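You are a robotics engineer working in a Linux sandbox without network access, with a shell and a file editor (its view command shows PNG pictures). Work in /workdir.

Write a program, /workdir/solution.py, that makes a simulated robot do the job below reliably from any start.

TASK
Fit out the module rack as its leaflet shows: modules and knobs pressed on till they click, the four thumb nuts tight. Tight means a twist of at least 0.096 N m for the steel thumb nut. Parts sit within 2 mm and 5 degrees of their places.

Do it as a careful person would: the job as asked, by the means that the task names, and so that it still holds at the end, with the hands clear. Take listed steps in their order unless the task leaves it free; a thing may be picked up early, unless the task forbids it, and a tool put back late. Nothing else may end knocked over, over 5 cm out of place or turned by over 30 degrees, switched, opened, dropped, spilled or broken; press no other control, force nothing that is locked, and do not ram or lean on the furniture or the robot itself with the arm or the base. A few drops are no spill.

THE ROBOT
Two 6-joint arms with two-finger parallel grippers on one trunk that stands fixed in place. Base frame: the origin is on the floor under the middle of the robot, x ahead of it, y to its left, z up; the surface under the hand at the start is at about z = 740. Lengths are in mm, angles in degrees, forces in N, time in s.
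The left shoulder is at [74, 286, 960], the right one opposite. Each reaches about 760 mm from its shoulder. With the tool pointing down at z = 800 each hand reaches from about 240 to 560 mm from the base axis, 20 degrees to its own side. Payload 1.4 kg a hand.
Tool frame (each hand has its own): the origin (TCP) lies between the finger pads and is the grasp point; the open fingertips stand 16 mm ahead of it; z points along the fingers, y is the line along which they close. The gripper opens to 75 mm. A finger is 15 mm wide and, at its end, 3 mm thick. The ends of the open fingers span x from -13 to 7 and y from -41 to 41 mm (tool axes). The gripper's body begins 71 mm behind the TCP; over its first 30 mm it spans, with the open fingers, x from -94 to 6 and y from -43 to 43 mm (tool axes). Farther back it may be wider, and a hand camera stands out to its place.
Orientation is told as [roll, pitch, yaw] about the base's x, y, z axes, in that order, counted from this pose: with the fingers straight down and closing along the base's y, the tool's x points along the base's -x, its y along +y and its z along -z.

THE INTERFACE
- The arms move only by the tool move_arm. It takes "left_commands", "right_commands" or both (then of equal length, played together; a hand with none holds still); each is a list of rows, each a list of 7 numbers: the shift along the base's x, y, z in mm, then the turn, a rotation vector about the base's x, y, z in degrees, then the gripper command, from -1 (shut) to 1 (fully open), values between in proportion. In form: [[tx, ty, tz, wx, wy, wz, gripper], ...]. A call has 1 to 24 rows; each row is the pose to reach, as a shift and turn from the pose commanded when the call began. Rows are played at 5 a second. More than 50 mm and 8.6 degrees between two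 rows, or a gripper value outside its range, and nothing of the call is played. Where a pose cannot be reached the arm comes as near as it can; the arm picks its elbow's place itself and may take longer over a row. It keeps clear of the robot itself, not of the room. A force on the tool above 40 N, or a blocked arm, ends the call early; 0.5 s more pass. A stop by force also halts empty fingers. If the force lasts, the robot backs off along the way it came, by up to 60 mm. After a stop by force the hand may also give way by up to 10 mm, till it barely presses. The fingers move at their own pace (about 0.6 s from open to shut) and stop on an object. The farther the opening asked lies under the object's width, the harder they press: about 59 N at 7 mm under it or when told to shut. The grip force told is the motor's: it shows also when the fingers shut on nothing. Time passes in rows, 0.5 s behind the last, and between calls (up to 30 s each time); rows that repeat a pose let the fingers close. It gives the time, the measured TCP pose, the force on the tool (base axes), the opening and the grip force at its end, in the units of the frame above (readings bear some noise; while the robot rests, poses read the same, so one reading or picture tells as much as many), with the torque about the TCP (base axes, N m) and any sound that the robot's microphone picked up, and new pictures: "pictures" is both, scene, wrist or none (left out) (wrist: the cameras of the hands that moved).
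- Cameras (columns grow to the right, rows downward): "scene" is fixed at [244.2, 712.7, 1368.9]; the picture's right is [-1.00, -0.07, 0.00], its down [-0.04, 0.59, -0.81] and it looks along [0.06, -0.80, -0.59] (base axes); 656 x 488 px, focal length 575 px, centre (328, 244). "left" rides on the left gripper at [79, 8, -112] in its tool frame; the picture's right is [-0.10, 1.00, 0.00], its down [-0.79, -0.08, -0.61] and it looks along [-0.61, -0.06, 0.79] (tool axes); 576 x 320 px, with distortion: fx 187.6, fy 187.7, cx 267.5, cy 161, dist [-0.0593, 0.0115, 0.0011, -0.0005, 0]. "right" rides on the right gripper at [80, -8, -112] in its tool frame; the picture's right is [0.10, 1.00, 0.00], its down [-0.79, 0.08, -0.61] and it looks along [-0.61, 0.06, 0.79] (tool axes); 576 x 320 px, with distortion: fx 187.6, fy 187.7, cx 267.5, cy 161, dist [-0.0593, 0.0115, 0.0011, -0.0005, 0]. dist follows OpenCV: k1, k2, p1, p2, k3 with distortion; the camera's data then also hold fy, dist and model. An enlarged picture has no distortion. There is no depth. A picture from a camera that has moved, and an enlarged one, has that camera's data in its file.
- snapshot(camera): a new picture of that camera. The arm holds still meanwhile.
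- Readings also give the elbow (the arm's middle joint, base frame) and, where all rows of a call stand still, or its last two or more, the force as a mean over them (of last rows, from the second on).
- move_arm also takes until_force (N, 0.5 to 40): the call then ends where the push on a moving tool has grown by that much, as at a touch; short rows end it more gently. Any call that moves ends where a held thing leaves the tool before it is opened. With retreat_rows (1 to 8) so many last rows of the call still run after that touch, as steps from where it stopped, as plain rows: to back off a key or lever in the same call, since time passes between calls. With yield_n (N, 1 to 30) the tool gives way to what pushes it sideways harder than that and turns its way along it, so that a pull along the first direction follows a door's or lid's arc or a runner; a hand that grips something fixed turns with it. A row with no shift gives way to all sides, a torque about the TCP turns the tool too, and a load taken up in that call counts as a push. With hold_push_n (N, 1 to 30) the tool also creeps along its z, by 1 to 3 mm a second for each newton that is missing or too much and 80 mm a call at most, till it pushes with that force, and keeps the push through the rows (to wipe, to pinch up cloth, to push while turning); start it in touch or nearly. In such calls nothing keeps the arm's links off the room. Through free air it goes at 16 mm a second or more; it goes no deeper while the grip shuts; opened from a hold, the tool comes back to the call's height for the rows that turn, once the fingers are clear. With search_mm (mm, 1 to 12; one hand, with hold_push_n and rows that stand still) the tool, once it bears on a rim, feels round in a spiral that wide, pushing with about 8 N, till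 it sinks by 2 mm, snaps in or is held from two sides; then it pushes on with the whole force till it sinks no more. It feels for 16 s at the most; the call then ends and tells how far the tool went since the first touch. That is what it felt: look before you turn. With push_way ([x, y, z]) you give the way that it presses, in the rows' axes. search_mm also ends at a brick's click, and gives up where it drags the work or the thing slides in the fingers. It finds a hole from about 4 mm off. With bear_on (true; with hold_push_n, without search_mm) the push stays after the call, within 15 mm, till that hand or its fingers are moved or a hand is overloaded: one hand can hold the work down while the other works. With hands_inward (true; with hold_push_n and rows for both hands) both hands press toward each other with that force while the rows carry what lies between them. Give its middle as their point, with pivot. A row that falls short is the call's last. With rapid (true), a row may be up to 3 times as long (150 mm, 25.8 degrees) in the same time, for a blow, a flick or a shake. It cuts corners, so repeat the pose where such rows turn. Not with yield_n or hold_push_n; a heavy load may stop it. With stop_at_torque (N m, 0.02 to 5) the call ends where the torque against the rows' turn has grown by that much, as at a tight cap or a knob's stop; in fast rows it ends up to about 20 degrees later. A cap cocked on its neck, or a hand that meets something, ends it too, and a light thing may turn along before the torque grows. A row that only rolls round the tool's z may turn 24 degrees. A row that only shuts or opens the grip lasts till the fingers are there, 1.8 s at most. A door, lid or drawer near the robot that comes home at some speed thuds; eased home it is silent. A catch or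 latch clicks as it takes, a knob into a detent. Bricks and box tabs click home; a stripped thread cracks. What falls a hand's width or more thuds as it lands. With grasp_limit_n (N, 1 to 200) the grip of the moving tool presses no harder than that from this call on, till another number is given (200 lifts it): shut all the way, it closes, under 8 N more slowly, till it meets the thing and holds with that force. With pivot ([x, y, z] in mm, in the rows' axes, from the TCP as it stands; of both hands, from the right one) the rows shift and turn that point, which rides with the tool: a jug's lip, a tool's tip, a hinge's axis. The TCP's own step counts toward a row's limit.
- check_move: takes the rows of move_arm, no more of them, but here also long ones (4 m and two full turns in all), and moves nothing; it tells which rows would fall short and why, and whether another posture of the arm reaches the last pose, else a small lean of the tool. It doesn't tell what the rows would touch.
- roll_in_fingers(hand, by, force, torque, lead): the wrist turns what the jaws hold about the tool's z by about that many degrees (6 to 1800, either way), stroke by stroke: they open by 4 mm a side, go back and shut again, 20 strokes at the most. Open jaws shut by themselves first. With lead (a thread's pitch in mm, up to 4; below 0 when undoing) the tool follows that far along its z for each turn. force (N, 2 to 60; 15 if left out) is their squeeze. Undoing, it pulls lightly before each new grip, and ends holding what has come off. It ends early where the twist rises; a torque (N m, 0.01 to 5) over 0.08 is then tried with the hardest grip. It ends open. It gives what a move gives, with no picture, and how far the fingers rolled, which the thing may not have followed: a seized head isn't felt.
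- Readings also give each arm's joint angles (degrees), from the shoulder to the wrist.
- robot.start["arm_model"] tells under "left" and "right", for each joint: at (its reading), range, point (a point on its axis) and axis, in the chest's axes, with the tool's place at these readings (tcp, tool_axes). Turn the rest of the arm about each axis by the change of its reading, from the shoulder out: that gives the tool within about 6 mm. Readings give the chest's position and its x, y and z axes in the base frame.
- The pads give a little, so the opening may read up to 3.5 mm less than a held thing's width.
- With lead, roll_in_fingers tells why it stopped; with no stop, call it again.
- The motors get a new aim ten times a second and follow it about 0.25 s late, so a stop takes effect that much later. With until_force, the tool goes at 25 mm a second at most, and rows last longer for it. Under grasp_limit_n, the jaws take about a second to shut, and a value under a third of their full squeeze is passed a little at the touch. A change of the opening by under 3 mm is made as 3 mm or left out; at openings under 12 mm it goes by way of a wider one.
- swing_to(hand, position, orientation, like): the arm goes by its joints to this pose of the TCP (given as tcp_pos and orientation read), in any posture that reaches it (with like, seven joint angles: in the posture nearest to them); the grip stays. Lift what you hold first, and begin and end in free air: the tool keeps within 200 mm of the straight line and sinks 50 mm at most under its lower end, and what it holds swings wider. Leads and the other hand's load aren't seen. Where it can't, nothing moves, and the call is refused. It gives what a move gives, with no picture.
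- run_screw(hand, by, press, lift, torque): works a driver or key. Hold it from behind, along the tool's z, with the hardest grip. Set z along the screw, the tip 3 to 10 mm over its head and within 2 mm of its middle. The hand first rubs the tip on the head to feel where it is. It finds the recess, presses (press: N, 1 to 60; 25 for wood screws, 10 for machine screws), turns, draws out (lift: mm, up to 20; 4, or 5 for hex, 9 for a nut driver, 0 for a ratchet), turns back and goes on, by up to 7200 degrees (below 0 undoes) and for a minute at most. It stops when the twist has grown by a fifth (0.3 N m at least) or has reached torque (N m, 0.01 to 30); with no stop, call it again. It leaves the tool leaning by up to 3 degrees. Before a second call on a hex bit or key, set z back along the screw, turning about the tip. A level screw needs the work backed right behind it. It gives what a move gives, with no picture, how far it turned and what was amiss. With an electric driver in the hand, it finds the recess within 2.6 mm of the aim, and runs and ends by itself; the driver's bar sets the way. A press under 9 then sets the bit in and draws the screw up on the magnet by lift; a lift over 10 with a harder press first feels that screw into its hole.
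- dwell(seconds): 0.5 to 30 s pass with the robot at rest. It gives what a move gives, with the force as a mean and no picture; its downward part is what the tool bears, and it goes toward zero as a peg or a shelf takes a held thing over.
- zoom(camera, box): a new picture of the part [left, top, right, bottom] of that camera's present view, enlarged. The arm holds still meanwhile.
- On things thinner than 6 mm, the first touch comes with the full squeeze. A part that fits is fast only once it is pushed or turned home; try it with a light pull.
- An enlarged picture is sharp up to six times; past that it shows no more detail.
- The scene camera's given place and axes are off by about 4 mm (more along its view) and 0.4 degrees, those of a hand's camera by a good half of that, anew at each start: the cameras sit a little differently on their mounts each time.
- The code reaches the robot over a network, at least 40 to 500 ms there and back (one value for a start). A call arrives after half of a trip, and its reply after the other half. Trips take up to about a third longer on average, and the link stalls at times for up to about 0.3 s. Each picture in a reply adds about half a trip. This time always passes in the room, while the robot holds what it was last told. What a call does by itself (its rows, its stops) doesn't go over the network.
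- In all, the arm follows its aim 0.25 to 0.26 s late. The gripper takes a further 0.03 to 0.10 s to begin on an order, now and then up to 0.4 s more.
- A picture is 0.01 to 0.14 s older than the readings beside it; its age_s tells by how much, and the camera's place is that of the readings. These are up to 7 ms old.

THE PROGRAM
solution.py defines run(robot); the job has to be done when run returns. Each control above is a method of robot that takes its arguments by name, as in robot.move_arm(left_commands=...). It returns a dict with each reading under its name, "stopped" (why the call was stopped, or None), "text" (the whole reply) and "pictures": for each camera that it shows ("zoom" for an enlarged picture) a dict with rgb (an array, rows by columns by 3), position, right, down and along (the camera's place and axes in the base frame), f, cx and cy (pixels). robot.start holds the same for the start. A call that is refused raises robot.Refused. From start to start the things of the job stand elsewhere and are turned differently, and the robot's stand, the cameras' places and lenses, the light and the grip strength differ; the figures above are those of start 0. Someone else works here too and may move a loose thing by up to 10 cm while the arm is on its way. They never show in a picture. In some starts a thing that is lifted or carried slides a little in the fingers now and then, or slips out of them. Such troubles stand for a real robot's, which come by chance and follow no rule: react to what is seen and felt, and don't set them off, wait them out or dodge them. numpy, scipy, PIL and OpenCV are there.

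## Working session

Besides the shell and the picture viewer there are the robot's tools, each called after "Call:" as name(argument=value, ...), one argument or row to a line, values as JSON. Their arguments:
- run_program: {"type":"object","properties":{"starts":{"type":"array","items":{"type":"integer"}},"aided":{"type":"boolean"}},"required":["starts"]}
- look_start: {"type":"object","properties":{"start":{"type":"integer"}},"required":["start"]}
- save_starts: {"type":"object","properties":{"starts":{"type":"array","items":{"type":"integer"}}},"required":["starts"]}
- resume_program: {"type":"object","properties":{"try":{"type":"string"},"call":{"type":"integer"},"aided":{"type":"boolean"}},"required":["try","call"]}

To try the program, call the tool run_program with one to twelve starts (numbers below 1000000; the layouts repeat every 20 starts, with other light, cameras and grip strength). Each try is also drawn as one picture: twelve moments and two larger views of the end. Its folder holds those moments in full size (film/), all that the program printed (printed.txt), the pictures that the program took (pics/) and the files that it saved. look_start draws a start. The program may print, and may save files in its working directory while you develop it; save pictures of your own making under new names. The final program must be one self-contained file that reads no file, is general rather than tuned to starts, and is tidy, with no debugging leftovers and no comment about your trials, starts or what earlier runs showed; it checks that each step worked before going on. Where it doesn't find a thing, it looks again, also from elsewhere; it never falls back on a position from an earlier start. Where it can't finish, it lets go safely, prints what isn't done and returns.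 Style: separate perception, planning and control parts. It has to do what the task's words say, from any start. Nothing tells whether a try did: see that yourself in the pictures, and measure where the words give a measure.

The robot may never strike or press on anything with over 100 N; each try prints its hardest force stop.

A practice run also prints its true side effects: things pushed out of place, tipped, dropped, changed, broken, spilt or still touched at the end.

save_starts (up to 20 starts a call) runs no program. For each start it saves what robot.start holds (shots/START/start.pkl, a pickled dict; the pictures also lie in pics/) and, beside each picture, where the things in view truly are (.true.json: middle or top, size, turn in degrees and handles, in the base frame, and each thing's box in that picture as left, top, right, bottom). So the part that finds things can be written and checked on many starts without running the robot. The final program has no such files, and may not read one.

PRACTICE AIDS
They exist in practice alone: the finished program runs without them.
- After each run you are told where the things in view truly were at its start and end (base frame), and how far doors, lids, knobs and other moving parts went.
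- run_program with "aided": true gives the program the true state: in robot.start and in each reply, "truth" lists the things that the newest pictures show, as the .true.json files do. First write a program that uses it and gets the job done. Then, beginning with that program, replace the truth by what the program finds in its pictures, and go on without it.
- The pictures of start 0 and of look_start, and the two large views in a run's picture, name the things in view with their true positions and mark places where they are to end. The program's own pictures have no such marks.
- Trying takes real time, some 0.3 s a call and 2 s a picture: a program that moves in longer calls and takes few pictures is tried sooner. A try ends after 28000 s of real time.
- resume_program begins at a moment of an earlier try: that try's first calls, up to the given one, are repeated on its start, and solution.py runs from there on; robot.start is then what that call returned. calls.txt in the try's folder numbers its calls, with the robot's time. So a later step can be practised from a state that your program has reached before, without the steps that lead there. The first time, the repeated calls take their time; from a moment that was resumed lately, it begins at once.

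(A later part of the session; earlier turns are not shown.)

```bash
cd /workdir; cat src/p6_plan.py src/p5_terrain.py
```

```text
# ======================================================================================================
# Planning: grasps and transfers
# ======================================================================================================

# Where a part belongs: on which thing, its pose there, and how far above that pose the two first meet.
Seat = namedtuple("Seat", "base local entry")
# A way to pinch a thing, in its frame: the line of closing is y of axes; the fingertips stay short of the faces.
Pinch = namedtuple("Pinch", "centre axes width cost faces")
# held is the thing's pose in the tool frame; centre is the point of the thing that lies between the pads.
Grasp = namedtuple("Grasp", "cost hand tool held centre width opening")
Rest = namedtuple("Rest", "turn settled cost")
# A grasp, and the pose to which it brings the thing: its seat if final, else a place on the board.
Move = namedtuple("Move", "cost grasp target final")

STEEPEST = np.cos(56 * DEG)         # the fingers never point farther from straight down
ROOM_COST = np.array([np.inf, 6.0, 3.0, 1.2, 0.3, 0.0])         # for no room, and for each margin of the terrain
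ROUGH = 11                                                      # a rough check takes one in so many points
RELEASE = {True: 9.0, False: 18.0}                              # how far the fingers open at a seat, and elsewhere
STROKE_OPENING = 2 * RADIUS["nut"] + 12


def seat_of(world, thing, colour):
    if thing.kind == "module":
        return Seat(world.rack, pose((0, SLOT_Y[colour], SEAT_Z)), 52.0)
    if thing.kind == "nut":
        return Seat(world.rack, pose((HOLE_X, SLOT_Y[colour], SEAT_Z + PANEL_Z)), STUD_TOP - SEAT_Z - PANEL_Z)
    return Seat(world.modules[colour], pose((SHAFT_X[thing.kind], 0, KNOB_Z)), SHAFT_TOP - KNOB_Z)


def pinches(thing):
    if thing.kind == "module":
        handle = np.array([HANDLE_X, 0, PANEL_Z + 10])
        return [*(Pinch(handle, rots(2, k * np.pi / 2), (25.8, 7.8)[k % 2], 2.0 * (k % 2), [(-EZ, 8.7)]) for k in range(4)),
                *(Pinch(np.array([29, y, PANEL_Z / 2]), rots(0, k * np.pi / 2), PANEL_Z, 2 + abs(y) / 8, [])
                  for k in (-1, 1) for y in (-17, -8, 8, 17))]
    radius, height = RADIUS[thing.kind], HEIGHT[thing.kind]
    middle, off = (8.2, 2.5) if thing.kind == "nut" else (height / 2, 4.2)
    return [*(Pinch(z * EZ, np.eye(3), 2 * radius, cost, [(-EZ, z), (EZ, height - z), (EX, radius), (-EX, radius)])
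              for z, cost in ((middle, 0.0), (middle - off, 2.0), (middle + off, 2.0))),
            *(Pinch(height / 2 * EZ, rots(0, k * np.pi / 2), height, 3.0, []) for k in (-1, 1))]


def spares(thing):
    """By how much the fingers may open beyond a pinch; over a module they stay narrower than its panel."""
    return (16, 9) if thing.round else (13, 9)


def rests(thing):
    """The ways to set a thing down: its turn as the fingers open, the turn to which it settles, and the cost."""
    if thing.kind == "module":
        return [Rest(R, R, 0.0) for R in rots(0, np.array([0, 1, -1]) * LYING_MODULE)]
    leaning = [(0, 0), (180, 180)] + [(k * a, k * b) for k in (-1, 1) for a, b in ((20, 0), (90, 90), (104, 90))]
    return [Rest(rots(1, a * DEG), rots(1, b * DEG), 1.0 * (a != b)) for a, b in leaning]


def pinched_turns(thing, T, pinch, step):
    """How a thing may be turned once the pads have squared it up, and by how much they turn it."""
    if not thing.round:
        return T[None, :3, :3], np.zeros(1)
    across = unit(np.cross(EZ, T[:3, 2]) + 1e-3 * np.cross(T[:3, 2], EX))
    level = np.c_[np.cross(across, T[:3, 2]), across, T[:3, 2]]
    spins = np.arange(0, 360, step) if pinch.faces else [0]
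    spin, askew = (a.ravel() * DEG for a in np.meshgrid(spins, np.arange(-30, 31, step)))
    return level @ rots(2, spin) @ rots(0, askew), np.abs(askew)


def grasp_choices(thing, T, pinch, spare, floor, step=15):
    """Tool poses that pinch a thing which rests at T, its poses in the tool, the costs, and a number for each way to hold it."""
    turns, askew = pinched_turns(thing, T, pinch, step)
    grips = pinch.axes @ tool_axes(0.0, np.arange(0, 360, step / 2) * DEG)
    axes = turns[:, None] @ grips
    i, j = np.nonzero((axes[..., 2, 2] < -STEEPEST) & (np.abs(axes[..., 2, 1]) < 0.62) & (askew[:, None] * 11 < spare - 5))
    axes, grips, centre = axes[i, j], grips[j], carry(T, pinch.centre)
    overshoot = np.full(len(axes), 11.0)           # how far the fingertips reach past the centre
    for normal, distance in [(-axes[:, 2], centre[2] - floor + 0.5), *((n @ grips, d) for n, d in pinch.faces)]:
        free = distance - 1.2 - np.abs(normal[:, :2]) @ [FINGERTIP_HALF, pinch.width / 2 + 2.5]
        overshoot = np.where(normal[:, 2] > STEEPEST, np.minimum(overshoot, free / np.maximum(normal[:, 2], 0.1)), overshoot)
    pads = np.c_[np.full(len(axes), GRIP_POINT[0]), 0 * overshoot, FINGERTIP_Z - overshoot]
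    tools = poses_of(centre - np.einsum("nij,nj->ni", axes, pads), axes)
    held = poses_of(pads - pinch.centre @ grips, grips.transpose(0, 2, 1))
    costs = pinch.cost + (askew[i] / (12 * DEG)) ** 2 + 16 * axes[:, 2, 1] ** 2 + 0.6 * np.maximum(4 - overshoot, 0) ** 1.5
    return tools, held, np.where(overshoot > 0, costs, np.inf), j


def effort(world, hand, tools, lift):
    """What it costs an arm to come down on each of some tool poses: a stretched arm is a shaky one."""
    q, above = (world.errors[hand].rough_joints(shifted(tools, height * EZ)) for height in (0, lift))
    room = np.minimum(joint_room(q), joint_room(above)) / DEG
    cost = (np.maximum(12 - room, 0) / 6) ** 2 + (np.maximum(-q[..., 2] / DEG - 10, 0) / 25) ** 2
    return np.where(room > 2, cost, np.inf)


def leaning(tools, scale):
    """What it costs to tilt the hand away from the tilt at which its camera sees best."""
    return ((np.arcsin(-tools[..., 2, 0]) / DEG - 8) / scale) ** 2


def crowded(costs, world, terrain, hand, tools, opening, stride=1):
    """Adds to the costs of some tool poses what it costs the hand to come near other things or the robot's stand."""
    mount, possible = world.mount(hand), np.isfinite(costs)
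    room = terrain.room(tools[possible], hand_points(mount, opening)[::stride])
    bulk = carry_all(tools[possible], np.vstack([BODY_POINTS[::9], carry(mount, CAMERA_POINTS[::3])])[::min(stride, 4)])
    from_stand = np.maximum(bulk[..., 0] - STAND_FRONT, bulk[..., 2] - STAND_TOP).min(1)
    costs = costs.copy()
    costs[possible] += ROOM_COST[np.searchsorted((0, *Terrain.MARGINS), room)] + (np.maximum(32 - from_stand, 0) / 10) ** 2
    return costs


def upright(T):
    return T[2, 2] > np.cos(8 * DEG)


def leaders(costs, groups, count):
    """The numbers of the few cheapest entries of each group."""
    order = np.lexsort((costs, groups))
    rank = np.arange(len(order)) - np.searchsorted(groups[order], groups[order])
    return order[(rank < count) & np.isfinite(costs[order])]


class Planner:
    """Plans how one part gets to its seat, by way of places on the board where one grasp will not do."""

    MOVE_COST = 5.0

    def __init__(self, world, thing, seat, hand, but=(), keep_clear=()):
        self.world, self.thing, self.seat, self.hand = world, thing, seat, hand
        self.terrain, self.rests = terrain_of(world, [thing, *but]), rests(thing)
        self.ground = terrain_of(world, [thing, *but], keep_clear) if keep_clear else self.terrain
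        self.rng = np.random.default_rng(len(thing.misses))
        aloft = [] if thing.round else [pose((400, 0, 1000), rest.turn) for rest in self.rests]
        self.own = [(T, Terrain([(thing.shape, T)])) for T in aloft]
        self.grasps, self.free_places, self.onward = (functools.lru_cache(None)(method) for method in
                                                      (self.grasps, self.free_places, self.onward))

    def suited(self, grasps, turn):
        """Those grasps in which the thing can be taken up or set down when it is turned so."""
        ups = [grasp.held[:3, :3] @ turn[2] for grasp in grasps]
        grasps = [grasp for grasp, up in zip(grasps, ups) if up[2] < -STEEPEST and abs(up[1]) < 0.1]
        for aloft, own in self.own:
            if aloft[2, :3] @ turn[2] > 0.9:
                grasps = [grasp for grasp in grasps if own.room(aloft @ inverse(grasp.held)[None],
                                                                hand_points(self.world.mounts[self.hand], grasp.opening))]
        return grasps

    def grasps(self, hand):
        """For each way to hold the thing, the hand's best grasp on it where it lies."""
        found = self.search_grasps(hand, 15)
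        if self.thing.round and (not found or found[0].cost > 6):
            found = self.search_grasps(hand, 7.5)
        return found if self.thing.round else self.suited(found, self.world.pose(self.thing)[:3, :3])

    def search_grasps(self, hand, step):
        world, thing, found = self.world, self.thing, []
        floors = np.unique(world.floor(world.middle(thing) + level_shifts(20, 20)))
        for pinch, spare, floor in itertools.product(pinches(thing), spares(thing), floors):
            tools, held, costs, ways = grasp_choices(thing, world.pose(thing), pinch, spare, floor, step)
            costs = costs + effort(world, hand, tools, 26) + leaning(tools, 35) + 1.5 * (spare < 10) + 0.7 * (hand != self.hand)
            for axes in thing.misses:
                costs += 5 * np.exp(2 * ((tools[:, :3, :3] * axes).sum((1, 2)) - 3))
            opening = pinch.width + spare
            landed = shifted(tools, np.abs(tools[:, 2, 1:2]) * spare / 2 * EZ)      # a low fingertip may touch the floor
            best = leaders(costs, ways, 8 if found and found[0].cost < 1.5 else len(costs))
            best = best[leaders(crowded(costs[best], world, self.terrain, hand, landed[best], opening, ROUGH), ways[best], 90 / step)]
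            costs = crowded(costs[best], world, self.terrain, hand, landed[best], opening)
            found += [Grasp(costs[k], hand, tools[best[k]], held[best[k]], pinch.centre, pinch.width, opening)
                      for k in leaders(costs, ways[best], 1)]
            found.sort(key=lambda grasp: grasp.cost)
        return found

    def plain_grasps(self, hand, turn):
        """Some grasps on the thing wherever it rests on the board, turned so."""
        T, spare, found = resting(self.thing.shape, turn, np.zeros(3), 0.0), spares(self.thing)[0], []
        for pinch in pinches(self.thing)[:1 if self.thing.round else None]:
            tools, _, costs, _ = grasp_choices(self.thing, T, pinch, spare, 0.0)
            found += [Grasp(cost, hand, tool, inverse(tool) @ T, pinch.centre, pinch.width, pinch.width + spare)
                      for cost, tool in zip(costs, tools) if cost < pinch.cost + 1.0]
        return self.suited([found[k] for k in self.rng.permutation(len(found))[:90]], turn)

    def free_places(self, k):
        """Random poses on the board in which the thing may be set down in its k-th way, and their costs."""
        world, shape, terrain = self.world, self.thing.shape, self.ground
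        T = resting(shape, self.rests[k].turn, np.zeros(3), 0.0)
        outline = np.unique(np.round(carry(T, shape.skin)[:, :2] / 5), axis=0) * 5
        footprint = np.c_[outline, np.full(len(outline), 2.0)]
        spots = carry(world.pose(world.board), self.rng.uniform(-1, 1, (1000 if self.thing.round else 12000, 3)) * [*BOARD_HALF, 0])
        frames = poses_of(spots, rots(2, self.rng.uniform(0, 2 * np.pi, len(spots))))
        support = footprint * [[2.2, 2.2, 1], [0.6, 0.8, 1]][not self.thing.round]
        frames = frames[(world.floor(carry_all(frames, support[::ROUGH // 2])) == BOARD_Z).all(1)]
        frames = frames[terrain.room(frames, footprint[::ROUGH]) >= 7]
        frames = frames[terrain.room(frames, footprint) >= 7][:250]
        tight = sum(terrain.room(frames, footprint + spare * unit(footprint * [1, 1, 0])) < 10 for spare in (0, 10, 22))
        far = np.linalg.norm(frames[:, :2, 3] - world.pose(world.rack)[:2, 3], axis=1)
        return frames @ T, self.rests[k].cost + 0.8 * tight + far / 300

    def goals(self, stops):
        """Where the next move may lead with so many stops to make: turn, poses, and the cost from there on."""
        if stops == 0:
            spins = np.arange(0, 360, 15) * DEG if self.thing.round else np.zeros(1)
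            yield np.eye(3), self.world.pose(self.seat.base) @ self.seat.local @ poses_of(0.0, rots(2, spins)), 0 * spins
        for k, rest in enumerate(self.rests) if stops else ():
            if upright(rest.settled) == (stops == 1) and rest.settled[2, 2] > -0.5:
                targets, costs = self.free_places(k)
                yield rest.turn, targets, costs + self.MOVE_COST + self.onward(k, stops - 1)

    def onward(self, k, stops):
        """The cost of the way to the seat, with so many more stops, from each free place of the k-th kind."""
        rest, targets = self.rests[k], self.free_places(k)[0]
        starts = targets @ inverse(resting(self.thing.shape, rest.turn, np.zeros(3), 0.0))
        starts = starts @ resting(self.thing.shape, rest.settled, np.zeros(3), 0.0)
        best = np.full(len(starts), np.inf)
        for hand in HANDS:
            plain = self.plain_grasps(hand, rest.settled)
            for turn, targets, costs in self.goals(stops):
                grasps = self.suited(plain, turn)
                if grasps and len(targets) and len(starts):
                    ahead = self.holding(grasps, targets, costs[:, None], stops == 0, ROUGH).min(0)
                    ahead += [grasp.cost for grasp in grasps]
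                    best = np.minimum(best, self.holding(grasps, starts, ahead, False, ROUGH).min(1))
        return best

    def holding(self, grasps, targets, costs, final, stride=1):
        """Adds to some costs what it takes to hold the thing at each target (rows) in each grasp (columns)."""
        world, hand = self.world, grasps[0].hand
        tools = targets[:, None] @ np.linalg.inv([grasp.held for grasp in grasps])
        costs = costs + leaning(tools, 15 if final else 35) + effort(world, hand, tools, self.seat.entry + 14 if final else 26)
        if final and self.thing.kind == "nut":
            turned = targets[:, None] @ pose(R=rots(2, -75 * DEG)) @ np.linalg.inv(targets[:, None]) @ tools
            costs += np.minimum(effort(world, hand, turned, 0), 4)
        widths = np.array([grasp.width for grasp in grasps])
        for width in np.unique(widths):
            same = widths == width
            costs[:, same] = crowded(costs[:, same], world, self.terrain, hand, tools[:, same], width + RELEASE[final], stride)
        return costs

    def best_move(self, choices, goals, final):
        """The cheapest move to any of the goals, with a grasp out of one of the lists."""
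        moves, start = [], self.world.pose(self.thing)[:3, 3]
        for turn, targets, costs in goals:
            for grasps in filter(None, (self.suited(grasps, turn)[:40] for grasps in choices)):
                costs_ = (costs + np.linalg.norm(targets[:, :3, 3] - start, axis=1) / 250)[:, None] + [g.cost for g in grasps]
                rough = self.holding(grasps, targets, costs_, final, ROUGH)
                for g, grasp in enumerate(grasps):
                    best = np.argsort(rough[:, g])[:6]
                    exact = self.holding([grasp], targets[best], costs_[best, g:g + 1], final)[:, 0]
                    moves += [Move(cost, grasp, targets[t], final) for cost, t in zip(exact, best) if np.isfinite(cost)]
        return min(moves, key=lambda move: move.cost, default=None)

    def next_move(self):
        """The first move of the best way to the seat; its cost is that of the whole way."""
        choices, best = [self.grasps(hand) for hand in HANDS], None
        for stops in range(0 if upright(self.world.pose(self.thing)) else 1, 4) if any(choices) else ():
            if best is None or best.cost > (stops + 1.5) * self.MOVE_COST + 3 * stops:
                move = self.best_move(choices, self.goals(stops), stops == 0)
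                best = move if move and (best is None or move.cost < best.cost) else best
        return best

    def aside(self, grasps=None):
        """The best move to any free place, with one of the given grasps or of all."""
        goals = ((rest.turn, *self.free_places(k), 4 * (1 - rest.settled[2, 2])) for k, rest in enumerate(self.rests))
        return self.best_move([grasps] if grasps else [self.grasps(hand) for hand in HANDS],
                              ((turn, targets, costs + lying) for turn, targets, costs, lying in goals), False)


def plan_clearing(world, thing, seat, hand):
    """A loose neighbour that keeps a thing from its way to the seat."""
    def gap(other):
        return np.linalg.norm(carry(world.pose(other), other.shape.skin[::5]) - world.middle(thing), axis=1).min()

    neighbours = sorted((other for other in world.parts if other.loose and other is not thing and gap(other) < 150), key=gap)
    for count in range(1, min(len(neighbours), 4) + 1):
        if Planner(world, thing, seat, hand, but=neighbours[:count]).next_move():
            return neighbours[count - 1]
    return None


def tools_round(hand, point, pads, tilt):
    """Tool poses that put a point of the tool on a point of the room, turning clockwise from one to the next."""
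    radial = np.arctan2(*(point - arm_base(hand))[1::-1])
    axes = tool_axes(radial + np.arange(105, -106, -15) * DEG, tilt)
    return poses_of(point - axes @ pads, axes)


def plan_strokes(world, nut, seat):
    """The hand, and its tool poses round a seated nut in the sense of tightening, that give the longest easy stroke."""
    terrain, point, options = terrain_of(world, [nut]), carry(world.pose(seat.base) @ seat.local, 9.5 * EZ), []
    for hand, tilt in itertools.product(HANDS, np.arange(8, 48, 6) * DEG):
        tools = tools_round(hand, point, GRIP_POINT, tilt)
        costs = crowded(effort(world, hand, tools, 22) + leaning(tools, 25), world, terrain, hand, tools, STROKE_OPENING)
        for first, last in itertools.combinations(range(len(tools)), 2):
            options.append((last - first - 1.5 * costs[first:last + 1].max(), hand, tools[first:last + 1]))
    worth, hand, tools = max(options, key=lambda option: option[0])
    return (hand, tools) if np.isfinite(worth) else None


def plan_push(world, thing, point):
    """The hand, and the tool pose in which its shut fingertips stand on a point of a thing."""
    terrain, options = terrain_of(world, [thing]), []
    for hand, tilt in itertools.product(HANDS, np.arange(0, 54, 6) * DEG):
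        tools = tools_round(hand, point, FINGERTIP_Z * EZ, tilt)
        costs = crowded(effort(world, hand, tools, 15) + leaning(tools, 15), world, terrain, hand, tools, 0.0)
        options.append((costs.min(), hand, tools[costs.argmin()]))
    cost, hand, tool = min(options, key=lambda option: option[0])
    return (hand, tool) if np.isfinite(cost) else None


# ======================================================================================================
# Planning: free room, ways and viewpoints
# ======================================================================================================

STAND_FRONT, STAND_TOP = 163.0, 858.0


def stand_shape():
    """The robot's platform and the feet of its arms, in the base frame."""
    shape = Shape().box((0, STAND_FRONT), (-436, 436), (TABLE_Z, STAND_TOP), "dark")
    for hand in HANDS:
        shape.cylinder(*arm_base(hand)[:2], 62, (TABLE_Z, 1020), "dark")
    return shape.done()


def bench_shape():
    """Room left to the other things on the bench, in the frame of the site: leaflets, shirts, walls and boxes."""
    shape = Shape().block((150, 450, -700, 300, -10), (310, 450, -700, 300, 270), "any")
    shape.box((-245, 160), (-700, -355), (-10, 32), "any").box((-240, -100), (357, 700), (-10, 42), "any")
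    shape.box((-600, 450), (-850, -650), (-10, 900), "any").box((350, 600), (-700, 800), (-10, 900), "any")
    return shape.box((-100, 70), (372, 700), (-10, 57), "any").box((70, 450), (355, 700), (-10, 68), "any").done(200)


STAND, BENCH = stand_shape(), bench_shape()
FINGER_POINTS = np.vstack([finger_blocks(Shape(), 0, [1], slice(3, 6)).done().surface(4.0),
                           finger_blocks(Shape(), 0, [1], slice(0, 4)).done().surface(7.0)])
BODY_POINTS = np.vstack([Shape().box((-98, 10), (-47, 47), (-95, -67), "dark").done().surface(12.0),
                         Shape().cylinder(-44, 0, 34, (-200, -100), "dark").done().surface(25.0),
                         Shape().box((-10, 70), (-10, 14), (-130, -112), "dark").done().surface(12.0)])
CAMERA_POINTS = Shape().box((-14, 14), (-14, 14), (-25, 3), "dark").done().surface(9.0)


def hand_points(mount, opening):
    """Points on the outside of a hand, in its tool frame; the body and the camera are given some reserve."""
    finger = FINGER_POINTS + opening / 2 * EY
    return np.vstack([finger, finger * [1, -1, 1], BODY_POINTS, carry(mount, CAMERA_POINTS)])


class Terrain:
    """A map of heights. What lies above it can be reached from straight overhead."""

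    CELL, CORNER, CELLS = 2.0, np.array([0.0, -700.0]), np.array([500, 700])
    MARGINS = (1.0, 2.5, 4.5, 7.0, 10.0)
    reliefs = {}            # for each shape: the pose at which it was last mapped, the cells, and its heights there

    def __init__(self, solids):
        self.height = np.full(self.CELLS, TABLE_Z, np.float32)
        for shape, T in solids:
            cells, heights = self.relief(shape, T)
            self.height[cells] = np.maximum(self.height[cells], heights)
        self.grown = []
        for margin in self.MARGINS:
            offsets = np.arange(-5, 6) * self.CELL
            disc = np.hypot(offsets, offsets[:, None]) <= margin + self.CELL / 2
            self.grown.append(cv2.dilate(self.height, disc.astype(np.uint8)))

    def relief(self, shape, T):
        outline, known = carry(T, shape.skin), self.reliefs.get(shape)
        if known is None or np.abs(carry(known[0], shape.skin) - outline).max() > 0.2 + shape.radius / 250:
            low, high = self.cells(outline.min(0) - self.CELL), self.cells(outline.max(0) + self.CELL)
            cells, sky = np.s_[low[0]:high[0] + 1, low[1]:high[1] + 1], carry(T, shape.middle) + 1e6 * EZ
            ground = self.CORNER + (np.mgrid[cells].reshape(2, -1).T + 0.5) * self.CELL
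            rays = unit(np.c_[ground, np.full(len(ground), BOARD_Z)] - sky)
            heights = [sky[2] + some[:, 2] * shape.hits(carry(inverse(T), sky), some @ T[:3, :3])[0]
                       for some in np.array_split(rays, 1 + len(rays) // 5000)]
            known = self.reliefs[shape] = T, cells, np.concatenate(heights).reshape(self.height[cells].shape)
        return known[1:]

    def cells(self, points):
        index = np.clip(((points[..., :2] - self.CORNER) / self.CELL).astype(int), 0, self.CELLS - 1)
        return index[..., 0], index[..., 1]

    def at(self, points):
        return self.height[self.cells(points)]

    def room(self, poses, points):
        """For each pose of a body given by points: the widest margin that it keeps sideways, 0 if it collides."""
        room = np.zeros(len(poses))
        for first in range(0, len(poses), 400):
            placed = carry_all(poses[first:first + 400], points)
            (i, j), z = self.cells(placed), placed[..., 2]
            body, point = np.nonzero(self.grown[-1][i, j] >= z)
            i, j, z, kept = i[body, point], j[body, point], z[body, point], room[first:first + 400]
            kept[:] = self.MARGINS[-1]
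            for narrower, grown in reversed(list(zip((0, *self.MARGINS), self.grown))):
                kept[body[grown[i, j] >= z]] = narrower
        return room

    def lift_needed(self, poses, points):
        """How far each pose lies too low for travel, which passes over any loose thing, known or not."""
        placed = carry_all(poses, points)
        return (np.maximum(self.grown[-1][self.cells(placed)], BOARD_Z + 70) + 15 - placed[..., 2]).max(1)

    def sight(self, eyes, targets):
        """How well each target is seen from its eye, from 0 to 1: near, steep and unhidden is best."""
        rays = eyes - targets
        range_, slant = np.linalg.norm(rays, axis=1), rays / np.maximum(rays[:, 2:], 1.0)
        worth = np.clip(rays[:, 2] / range_ / 0.6, 0, 1) ** 2 / (1 + (range_ / 330) ** 4)
        worth *= targets[:, 0] + (STAND_TOP - targets[:, 2]) * slant[:, 0] > STAND_FRONT + 20
        for rise in (14, 24, 36, 48, 58, 68, 85, 97):
            points = targets + rise * slant
            worth *= self.at(points) < points[:, 2]
        return worth

    def shown(self, picture, targets):
        """How well a picture shows each target."""
        pixels, depth = picture.project(targets)
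        beside_hand = cast(picture.eye, unit(targets - picture.eye), [picture.hand])[1] < 0
        return self.sight(picture.eye, targets) * (picture.holds(pixels, 10) & (depth > 0) & beside_hand)


def terrain_of(world, but=(), extra=()):
    held = [thing for thing in world.things if thing.parent in HANDS]
    solids = [(STAND, np.eye(4)), *world.solids([*but, *held]), *extra]
    return Terrain(solids + ([(BENCH, world.site)] if world.rack.found else []))


HIGH_POSTURE = np.array([0, 0, 76]) * DEG
PARKED = np.array([42, -25, 15, 84, 0, 0]) * DEG


def joint_steps(hand, waypoints, pace=1.0):
    """Cuts a way through joint space into steps that each fit in one row."""
    path = []
    for a, b in zip(waypoints, waypoints[1:]):
        twists = np.array([jacobian(hand, a + share * (b - a)) @ (b - a) for share in (0, 0.5, 1)])
        count = max(np.linalg.norm(twists[:, :3], axis=1).max() / 32,
                    np.linalg.norm(twists[:, 3:], axis=1).max() / (6 * DEG))
        path += list(np.linspace(a, b, int(np.ceil(count / pace)) + 1)[1:])
    return path


def plan_way(errors, terrain, start, goal, points):
    """Readings that lead from start to goal, raising the hand on the way as far as it has to."""
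    ways = []
    for share in (0, 0.15, 0.3, 0.5, 0.75, 1):
        a, b = start.copy(), goal.copy()
        for q in (a, b):
            q[1:4] += share * (HIGH_POSTURE - q[1:4])
        path = joint_steps(errors.hand, [start, a, b, goal])
        knots = np.array([start, *path])
        samples = np.vstack([knots, (knots[1:] + knots[:-1]) / 2])
        tools = np.array([errors.tool(q, 0.0) for q in samples])
        low, ends = terrain.lift_needed(tools, points), [0, len(path)]
        away = np.linalg.norm(tools[:, None, :2, 3] - tools[ends, :2, 3], axis=2)
        ways.append((np.maximum(low - np.maximum(low[ends] + 2 - 0.4 * away, 0).max(1), 0).sum(), path))
        if ways[-1][0] == 0:
            break
    return min(ways, key=lambda way: way[0])[1]


LOOKING_WIDTH = 24.0                                           # the opening at which the fingers hide least
SURVEY_WINDOW = np.array([[-0.74, -0.84], [0.74, -0.03]])      # what a survey picture covers, in tangents of angles
CLOSE_WINDOW = np.array([[-0.9, -0.7], [0.9, -0.15]])          # where a thing may lie for a close look
WIDE_WINDOW = np.array([[-1.1, -0.78], [1.1, 0.15]])           # where the rack may lie in a whole picture


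class Viewpoints:
    """A random choice of poses that a hand can take, with its camera in a box."""

    def __init__(self, world, terrain, hand, low, high, count, rng):
        eyes, mount = rng.uniform(low, high, (count, 3)), world.mount(hand)
        heading = np.arctan2(*(eyes - arm_base(hand))[:, 1::-1].T)
        axes = tool_axes(heading + rng.uniform(-105, 105, count) * DEG, rng.uniform(-35, 35, count) * DEG)
        poses = poses_of(eyes - axes @ mount[:3, 3], axes)
        joints = world.errors[hand].rough_joints(poses)
        poses = poses[(joint_room(joints) > 3 * DEG) & (joints[:, 0] * SIDE[hand] > -76 * DEG)]
        self.poses = poses[terrain.lift_needed(poses, hand_points(mount, 40)[::7]) < -5]
        self.joints = world.errors[hand].rough_joints(self.poses)
        self.nearness = np.exp(-np.abs(self.joints - world.joints[hand]).max(1) / 8)
        self.hand, self.terrain, self.cameras = hand, terrain, self.poses @ mount
        self.eyes = self.cameras[:, :3, 3]

    def worth(self, targets, window):
        """How well each pose (rows) shows each target (columns) within a window of its picture."""
        local = (targets - self.eyes[:, None]) @ self.cameras[:, :3, :3]
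        flat = local[..., :2] / np.maximum(local[..., 2:], 1.0)
        i, j = np.nonzero(((flat > window[0]) & (flat < window[1])).all(-1))
        worth = np.zeros(flat.shape[:2])
        worth[i, j] = self.terrain.sight(self.eyes[i], targets[j])
        return worth
```

```bash
cd /workdir; cat src/p7_arm.py tmp/dev.py tmp/lib.py
```

```text
# ======================================================================================================
# Control: arms and cameras
# ======================================================================================================

class Setback(Exception):
    """A step did not work out; it may be tried anew."""


def tool_reading(reply, hand):
    turn = Rotation.from_euler("xyz", reply[f"{hand}_orientation"], degrees=True).as_matrix()
    return pose(reply[f"{hand}_tcp_pos"], turn @ TOOL_DOWN)


class Arm:
    """Moves one hand to true poses, making up for the arm's errors and for the friction in its joints."""

    FRICTION = np.array([0.3, 0.7, 0.55, 0.45, 0.45, 0.4]) * DEG     # how far a joint trails its command
    STIFFNESS = np.array([80, 80, 80, 10, 10, 10]) * 1e3             # N mm for each radian that it is held back
    WIDEST, FULL_GRIP = 75.0, 200.0

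    def __init__(self, robot, world, hand):
        self.robot, self.world, self.hand, self.errors = robot, world, hand, world.errors[hand]
        self.white = None
        self.grip = 1.0
        self.sounds = []
        self.read(robot.start)
        self.aim = self.q.copy()            # the joint angles last commanded
        self.aim_known = True
        self.slack = np.zeros(6)            # the middle of the range of commands over which each joint sticks

    @property
    def q(self):
        return self.world.joints[self.hand]

    @property
    def pose(self):
        return self.world.pose(self.hand)

    def call(self, name, **arguments):
        try:
            return getattr(self.robot, name)(**arguments)
        except self.robot.Refused as refusal:
            raise Setback(f"{name} was refused: {refusal}") from refusal

    def read(self, reply):
        self.reply, self.opening = reply, reply[f"{self.hand}_opening"]
        self.sounds.append(str(reply.get("heard") or ""))
        self.note(tool_reading(reply, self.hand))

    def note(self, reading):
        q = joints_for(self.hand, reading)
        if np.isnan(q).any():
            told = np.array(self.reply[f"{self.hand}_joint angles"]) - [0, 0, 0, 90, 0, 90, 0]
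            q = told[[0, 1, 3, 4, 5, 6]] * [-SIDE[self.hand], 1, 1, 1, SIDE[self.hand], -SIDE[self.hand]] * DEG
        self.world.arm_moved(self.hand, q)

    def clicked(self):
        """Whether something has clicked home since this was last asked."""
        sounds, self.sounds = " ".join(self.sounds), []
        return "snap" in sounds or "click" in sounds

    def send(self, aims, **options):
        """Plays joint commands as rows."""
        pace = 3.0 if options.get("rapid") else 1.35
        aims = [q for a, b in zip([self.aim, *aims], aims) for q in joint_steps(self.hand, [a, b], pace) or [b]]
        for first in range(0, len(aims), 24):
            origin, batch = forward(self.hand, self.aim), aims[first:first + 24]
            twists = [twist_to(origin, forward(self.hand, q)) for q in batch]
            rows = [[float(v) for v in (*twist[:3], *twist[3:] / DEG, self.grip)] for twist in twists]
            self.read(self.call("move_arm", **{f"{self.hand}_commands": rows}, **options))
            trouble = self.reply["stopped"] or next((self.reply[key] for key in self.reply if "reach" in key), None)
            if trouble:
                self.aim, self.aim_known = self.q + self.slack, False
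                raise Setback(f"the {self.hand} arm stopped: {trouble}")
            self.aim = batch[-1]

    def regain_aim(self):
        """After a stop the commanded pose is unknown; a swing to where the hand is makes it known again."""
        q = np.clip(self.q, JOINT_LOW, JOINT_HIGH)
        T = forward(self.hand, q)
        turn = Rotation.from_matrix(T[:3, :3] @ TOOL_DOWN.T).as_euler("xyz", degrees=True)
        with contextlib.suppress(Setback):
            self.read(self.call("swing_to", hand=self.hand, position=T[:3, 3].tolist(), orientation=turn.tolist(),
                                like=self.reply[f"{self.hand}_joint angles"]))
            self.aim, self.aim_known, self.slack = q, True, np.zeros(6)

    def leads(self, path):
        """The commands that make the joints follow a path of readings in spite of their friction."""
        lead, aims = np.clip(self.aim - self.q - self.slack, -self.FRICTION, self.FRICTION), []
        for before, q in zip([self.q, *path], path):
            lead = np.clip(lead + 4 * (q - before), -self.FRICTION, self.FRICTION)
            aims.append(q + self.slack + lead)
        return aims

    def follow(self, path, wait=0, free=True, **options):
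        """Goes along a path of readings, after some rows of rest. In free air it learns how the joints trail."""
        if len(path) == 0:
            return
        before, aims = self.q, self.leads(path)
        self.send([self.aim] * wait + aims + aims[-1:], **options)
        if free:
            moved = (np.abs(self.q - before) > 0.08 * DEG) & (np.abs(aims[-1] - path[-1] - self.slack) > 0.99 * self.FRICTION)
            slack, trail = self.slack + 0.5 * moved * (path[-1] - self.q), self.aim - self.q
            self.slack = np.clip(np.clip(slack, trail - 1.4 * self.FRICTION, trail + 1.4 * self.FRICTION), -4 * DEG, 4 * DEG)

    def joints_at(self, T):
        q = self.errors.joints(T, self.world.sense[self.hand])
        if joint_room(q) < -2 * DEG:
            raise Setback(f"the {self.hand} arm does not reach that pose")
        return q

    def line(self, start, T, pace):
        """Readings along the straight line between two true poses, pace mm a row."""
        twist = twist_to(start, T)
        count = int(np.ceil(max(np.linalg.norm(twist[:3]) / pace, np.linalg.norm(twist[3:]) / (3 * DEG), 1)))
        return [self.joints_at(nudged(start, twist * k / count)) for k in range(1, count + 1)]

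    def go(self, T, pace=10.0, free=True):
        self.follow(self.line(self.pose, T, pace), free=free)

    def settle(self, T, within, tries):
        """Goes to a pose again as long as it is missed by more than so many mm."""
        for _ in range(tries):
            if np.linalg.norm((self.pose - T)[:3, 3]) > within:
                self.go(T)

    def dip(self, T, rise, depth):
        """Lifts the hand to rise above a pose and lets it down gently, at most to depth below it."""
        top = shifted(T, rise * EZ)
        up = self.line(self.pose, top, 8.0)
        self.follow(up + up[-1:] + self.line(top, shifted(T, -depth * EZ), 3.5), free=False)

    def press(self, T, point, *forces):
        """Pushes down at a point with about so many N in turn, while something keeps the tool near a pose."""
        q = self.joints_at(T)
        reach = lever(point - T[:3, 3]) @ jacobian(self.hand, q)
        give = reach[2] * (1 / self.STIFFNESS + self.errors.values[ArmErrors.FLEX] / 1000)
        goals = [q + self.slack - force * give for force in forces]
        self.send([aim for a, b in zip([self.aim, *goals], goals) for aim in (*np.linspace(a, b, 4)[1:], b, b)])

    def points(self):
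        """Points on the hand and on what it holds."""
        held, width = self.world.held(self.hand), max(self.opening, (self.grip + 1) / 2 * self.WIDEST)
        return np.vstack([hand_points(self.world.mount(self.hand), width), *([carry(held.local, held.shape.skin)] if held else [])])

    def above(self, T):
        """The pose straight over another from which the hand can travel, or the highest that the arm reaches."""
        lift = terrain_of(self.world).lift_needed(T[None], self.points())[0]
        for height in np.linspace(max(lift, 0), 0, 12):
            if joint_room(self.errors.joints(shifted(T, height * EZ))) > 0:
                break
        return shifted(T, height * EZ)

    def rise(self):
        top = self.above(self.pose)
        if top[2, 3] > self.pose[2, 3] + 8:
            start = shifted(self.pose, min(20, top[2, 3] - self.pose[2, 3]) * EZ)
            self.follow(self.line(self.pose, start, 7.0) + self.line(start, top, 20.0))
        if not self.aim_known:
            self.regain_aim()

    def travel(self, T):
        """Goes to a true pose over everything in the way."""
        self.travel_by_joints(self.joints_at(T))

    def travel_by_joints(self, goal):
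        self.rise()
        self.follow(plan_way(self.errors, terrain_of(self.world), self.q, goal, self.points()))

    def park(self):
        goal = PARKED * [SIDE[self.hand], 1, 1, 1, 1, 1]
        if np.abs(goal - self.q).max() > 5 * DEG:
            self.travel_by_joints(goal)

    def open_to(self, width):
        """Sets the opening that the fingers take from the next row on."""
        self.grip = float(np.clip(2 * width / self.WIDEST - 1, -1, 1))

    def work_fingers(self, width, rows=4):
        self.open_to(width)
        self.send([self.aim] * rows, grasp_limit_n=self.FULL_GRIP)

    def snapshot(self):
        data = self.call("snapshot", camera=self.hand)["pictures"][self.hand]
        if self.white is None:
            self.white = white_of(data["rgb"])
        return self.take_in(data)

    def zoom(self, towards, times):
        """An enlarged picture round a direction, given as tangents of angles from the camera's axis."""
        lens = self.robot.start["pictures"][self.hand]
        size = np.array(lens["rgb"].shape[1::-1])
        half = size / (2 * times)
        middle = np.clip([lens["cx"], lens["cy"]] + lens["f"] * towards * (1 - 0.05 * min(towards @ towards, 2)),
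                         half, size - half)
        box = [int(v) for v in (*middle - half, *middle + half)]
        return self.take_in(self.call("zoom", camera=self.hand, box=box)["pictures"]["zoom"])

    def take_in(self, data):
        self.note(camera_pose(data) @ inverse(self.world.mounts[self.hand]))
        picture = Picture(data, self.white)
        picture.T, picture.hand = self.world.camera(self.hand), (hand_shape(self.opening), self.pose)
        return picture


# ---- development harness ----
import pickle, time, traceback, builtins
np.set_printoptions(precision=1, suppress=True, linewidth=200)
D6 = np.array([1, 1, 1, 57.3, 57.3, 57.3])
SPY = []; JOB = []
def log(*a):
    with open('trace.txt', 'a') as f: builtins.print('[%d]' % (len(SPY[0].log) - 1), *[('%.2f' % x if isinstance(x, (float, np.floating)) else x) for x in a], file=f)
class Abort(BaseException): pass
LIMITS = dict(setbacks=7, clock=2400)
def print(*a):
    log('PRINT', *a); builtins.print('[%d]' % (len(SPY[0].log) - 1), *a); LIMITS['setbacks'] -= 1
class Spy:
    def __init__(s, robot):
        s._r = robot; s.start = robot.start; s.Refused = robot.Refused; s.log = [('start', {}, s.strip(robot.start), None)]; SPY[:] = [s]; s.clock = 0
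    def strip(s, r):
        d = {k: v for k, v in r.items() if k not in ('pictures', 'text')}
        d['pictures'] = {c: {k: v for k, v in p.items() if k != 'rgb'} for c, p in r.get('pictures', {}).items()}
        return d
    def __getattr__(s, name):
        def call(**kw):
            if LIMITS['setbacks'] < 0 or s.clock > LIMITS['clock']: raise Abort()
            r = getattr(s._r, name)(**kw); s.log.append((name, kw, s.strip(r), {})); s.clock = r.get('clock', s.clock)
            if name != 'zoom' and name != 'snapshot' and extras(r): log('    !', extras(r))
            return r
        return call
    def save(s): pickle.dump(s.log, open('log.pkl', 'wb'))
def extras(r):
    usual = ('tcp_pos','orientation','contact_force','moment','opening','grip_force','joint angles','elbow','chest','clock','text','truth','pictures','allow a turn','mean force','stops so far','stopped in row')
    return {k: v for k, v in r.items() if v is not None and not any(u in k for u in usual)}
def status(arm):
    r = arm.reply; h = arm.hand
    return f"F{np.array(r[h+'_contact_force'])} Mz {r[h+'_moment'][2]} op {r[h+'_opening']}"
def overlay(world, p, name):
    solids = world.solids() + [p.hand]; E = Edges(p, solids, range(len(solids))).search(3)
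    im = np.ascontiguousarray(np.clip(p.image[:, :, ::-1] * 1.3, 0, 255).astype(np.uint8)); miss, w, _ = E.compare([T for _, T in solids], 1.0)
    for px, ww in zip(E.pixels, w): cv2.circle(im, tuple(int(v) for v in np.round(px * 16)), 14, (0, 255, 0) if ww > .4 else (255, 0, 255), -1, cv2.LINE_AA, 4)
    cv2.imwrite(name, im, [cv2.IMWRITE_JPEG_QUALITY, 85])
def short(t): return ''.join(w[0] for w in str(t).split()) if t.kind not in ('rack','board') else t.kind[0].upper()
def inrack(world, p): return carry(inverse(world.pose(world.rack)), p)
def tilt_of(T): return 'a%.0f' % (np.arccos(np.clip(T[2, 2], -1, 1)) / DEG)
def hpose(T): return 'yaw%.0f tilt%.0f roll%.0f' % (np.arctan2(-T[0, 1], T[1, 1]) / DEG, np.arcsin(-T[2, 0]) / DEG, np.arcsin(T[2, 1]) / DEG)
def dump(world):
    for t in world.parts:
        if t.found: log('PART', str(t).replace(' ', '_'), inrack(world, world.middle(t)), tilt_of(world.pose(t)), t.score, 'sure' * t.sure, 'fitted' * t.fitted)
def wrap(cls, name, after=None, before=None):
    old = getattr(cls, name) if cls else globals()[name]
    def new(*a, **k):
        t0 = time.process_time(); m = before(*a, **k) if before else None
        r = old(*a, **k)
        if after: after(r, m, time.process_time() - t0, *a, **k)
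        return r
    setattr(cls, name, new) if cls else globals().__setitem__(name, new)
def _saw(sc, m, cpu, w, picture, hand, opening):
    held = w.held(hand)
    log('    see', hand[0], 'f%.0f' % picture.f, 'cam', twist_to(m[0], picture.T) * D6, ' '.join(short(t) + '%.2f' % v for t, v in sc.items()), *(['held', twist_to(m[1], held.local) * D6] if held else []))
    overlay(w, picture, 'o%04d.jpg' % (len(SPY[0].log) - 1))
wrap(World, 'observe', _saw, lambda w, p, h, o: (w.camera(h), w.held(h).local if w.held(h) else None))
wrap(Verdict, '__init__', lambda r, m, cpu, v, w, things, place, pics, span: v.score and log('    verdict', inrack(w, place).round(), span, 'n%d' % len(v.views), v.thing, tilt_of(v.fit.T), v.score, v.lead))
wrap(None, 'find_rack', lambda r, m, cpu, w, p, near=None: log('  find_rack', near is not None, *([r.score, r.T[:3, 3]] if r else []), 'cpu', cpu))
wrap(None, 'find_held', lambda r, m, cpu, w, t, p: log('    find_held', *([r.score, twist_to(w.pose(t), r.T) * D6] if r else [])))
wrap(Scout, 'prepare', lambda r, m, cpu, s, scene: log('PREPARED', SPY[0].clock, 'cpu', cpu, s.world.site[:3, 3]))
wrap(Scout, 'search', lambda r, m, cpu, s, wanted, *a: (log('SEARCHED', len(wanted), SPY[0].clock, 'cpu', cpu), len(wanted) > 4 and dump(s.world)))
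wrap(Scout, 'examine', lambda r, m, cpu, s, t: log(' examined', t, *([inrack(s.world, s.world.middle(t)), tilt_of(s.world.pose(t)), t.score] if t.found else ['REFUTED', m])), lambda s, t: inrack(s.world, s.world.middle(t)))
def _plan(mv, m, cpu, p, *a):
    if mv is None: return log(' PLAN none', p.thing, 'cpu', cpu)
    log(' PLAN', p.thing, 'final' if mv.final else 'via', 'cost %.1f' % mv.cost, mv.grasp.hand, 'w%.0f/%.0f' % (mv.grasp.width, mv.grasp.opening), hpose(mv.grasp.tool), '->', inrack(p.world, mv.target[:3, 3]).round(), tilt_of(mv.target), hpose(mv.target @ inverse(mv.grasp.held)), 'cpu %.0f' % cpu)
wrap(Planner, 'next_move', _plan); wrap(Planner, 'aside', _plan)
wrap(None, 'plan_strokes', lambda r, m, cpu, *a: log(' STROKES', *([r[0], len(r[1]), hpose(r[1][0]), hpose(r[1][-1])] if r else [None])))
wrap(Arm, 'go', lambda r, m, cpu, arm, T, *a, **k: log('   go', twist_to(T, arm.pose) * D6))
wrap(Arm, 'dip', lambda r, m, cpu, arm, T, rise, depth: log('   dip', twist_to(T, arm.pose) * D6, *(['gap', MOUNT[0].gap()] if MOUNT else []), status(arm)))
wrap(Arm, 'press', lambda r, m, cpu, arm, T, point, *force: log('   press', force, twist_to(T, arm.pose) * D6, *(['gap', MOUNT[0].gap()] if MOUNT else []), status(arm)))
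wrap(Arm, 'work_fingers', lambda r, m, cpu, arm, *a: log('   fingers', status(arm), 'moved', (arm.pose - m)[:3, 3]), lambda arm, *a: arm.pose)
wrap(Arm, 'follow', lambda r, m, cpu, arm, path, wait=0, free=True, **k: k.get('rapid') and not free and log('   stroke', status(arm), 'lag', twist_to(arm.errors.tool(path[-1], 0.), arm.pose) * D6))
wrap(Finisher, 'height', lambda r, m, cpu, f, arm, t, *a: log('   height', r))
wrap(Tightening, 'pull_tight', lambda r, m, cpu, t: log('   TIGHT', r))
wrap(World, 'felt', lambda r, m, cpu, w, t, b, gap: log('   felt', gap))
MOUNT = []
wrap(Mounting, 'carry_out', lambda r, m, cpu, mo: (MOUNT.clear(), log(' MOUNTED', mo.thing, r, SPY[0].clock)), lambda mo: MOUNT.__setitem__(slice(None), [mo]))
wrap(Handler, 'pick', lambda r, m, cpu, h, t, g: log(' PICKED', t, twist_to(g.held, t.local) * D6, SPY[0].clock), lambda *a: MOUNT.clear())
wrap(Handler, 'set_down', lambda r, m, cpu, h, arm, t, T: log(' SET', t, SPY[0].clock), lambda *a: MOUNT.clear())
wrap(Job, 'fit', lambda r, m, cpu, j, *item: (log('FIT', *item, r, SPY[0].clock, 'cpu', cpu), SPY[0].save()))
_run = run
def run(robot):
    spy = Spy(robot)
    try: _run(spy)
    except Abort: log('ABORT'); builtins.print('ABORT')
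    except Exception: log(traceback.format_exc()); builtins.print(traceback.format_exc())
    finally: spy.save(); log('END', spy.clock, 'cpu', time.process_time())
import sys,glob,pickle,json,os,time
for f in sorted(glob.glob('/workdir/src/p[0-9]*.py')): exec(compile(open(f).read(),f,'exec'))
np.set_printoptions(precision=2,suppress=True,linewidth=200)
D6=np.array([1,1,1,57.3,57.3,57.3])
def readpose(r,h): return pose(r[h+'_tcp_pos'],Rotation.from_euler('xyz',r[h+'_orientation'],degrees=True).as_matrix()@TOOL_DOWN)
def load(run):
    L=pickle.load(open(run+'/log.pkl','rb')); files=sorted(glob.glob(run+'/pics/*.png'),key=lambda f:int(os.path.basename(f).split('_')[0])); files=[f for f in files if '/000_' not in f]
    out=[]; k=0; last=L[0][2]
    for i,(name,kw,r,*rest) in enumerate(L[1:]):
        if 'left_tcp_pos' in r: last=r
        for c,p in r.get('pictures',{}).items():
            out.append(dict(cam=kw['camera'],zoom=name=='zoom',data=p,file=files[k],read=last,i=i+1)); k+=1
    return L,out
def pdata(e): return dict(e['data'],rgb=cv2.imread(e['file'])[:,:,::-1])
def draw(p,solids,wanted,sc=1,reach=3,gain=1):
    E=Edges(p,solids,wanted).search(reach); im=np.clip(p.image[:,:,::-1]*gain,0,255).astype(np.uint8); im=cv2.resize(im,None,fx=sc,fy=sc,interpolation=cv2.INTER_CUBIC)
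    miss,w,_=E.compare([T for _,T in solids],1.0)
    for px,ww in zip(E.pixels,w):
        cv2.circle(im,tuple(np.round(((px+.5)*sc-.5)*16).astype(int)),16,(0,255,0) if ww>.4 else (255,0,255),-1,cv2.LINE_AA,4)
    return im
def montage(ims,cols,path='/workdir/tmp/a.png'):
    H=max(i.shape[0] for i in ims); W=max(i.shape[1] for i in ims); ims=[np.pad(i,((0,H-i.shape[0]),(0,W-i.shape[1]),(0,0))) for i in ims]
    while len(ims)%cols: ims.append(0*ims[0])
    cv2.imwrite(path,np.vstack([np.hstack(ims[i:i+cols]) for i in range(0,len(ims),cols)]))
RACKS=[(411,-30),(461,20),(461,120),(411,70),(561,20),(511,20),(461,20),(511,20),(461,120),(511,20),(561,-30),(511,-80),(511,-30),(511,20),(511,70),(461,20),(461,-30),(461,-30),(511,70),(461,-80)]
class Replay:
    """feeds logged pictures to a fresh World"""
    def __init__(s,run):
        s.L,s.P=load(run); st=s.L[0][2]
        s.world=World({h:inverse(readpose(st,h))@camera_pose(st['pictures'][h]) for h in HANDS}); s.white={}; s.at=0
    def pictures(s):
        for e in s.P:
            h=e['cam']
            if h=='scene': continue
            for name,kw,r,_ in s.L[s.at:e['i']]:
                for k in HANDS:
                    if k+'_tcp_pos' in r:
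                        q=joints_for(k,readpose(r,k))
                        if np.isfinite(q).all(): s.world.arm_moved(k,q)
            s.at=e['i']; d=pdata(e)
            if h not in s.white: s.white[h]=white_of(d['rgb'])
            s.world.arm_moved(h,joints_for(h,camera_pose(d)@inverse(s.world.mounts[h])))
            p=Picture(d,s.white[h]); op=e['read'][h+'_opening']; p.T=s.world.camera(h); p.hand=(hand_shape(op),s.world.pose(h))
            yield e,h,op,p
```

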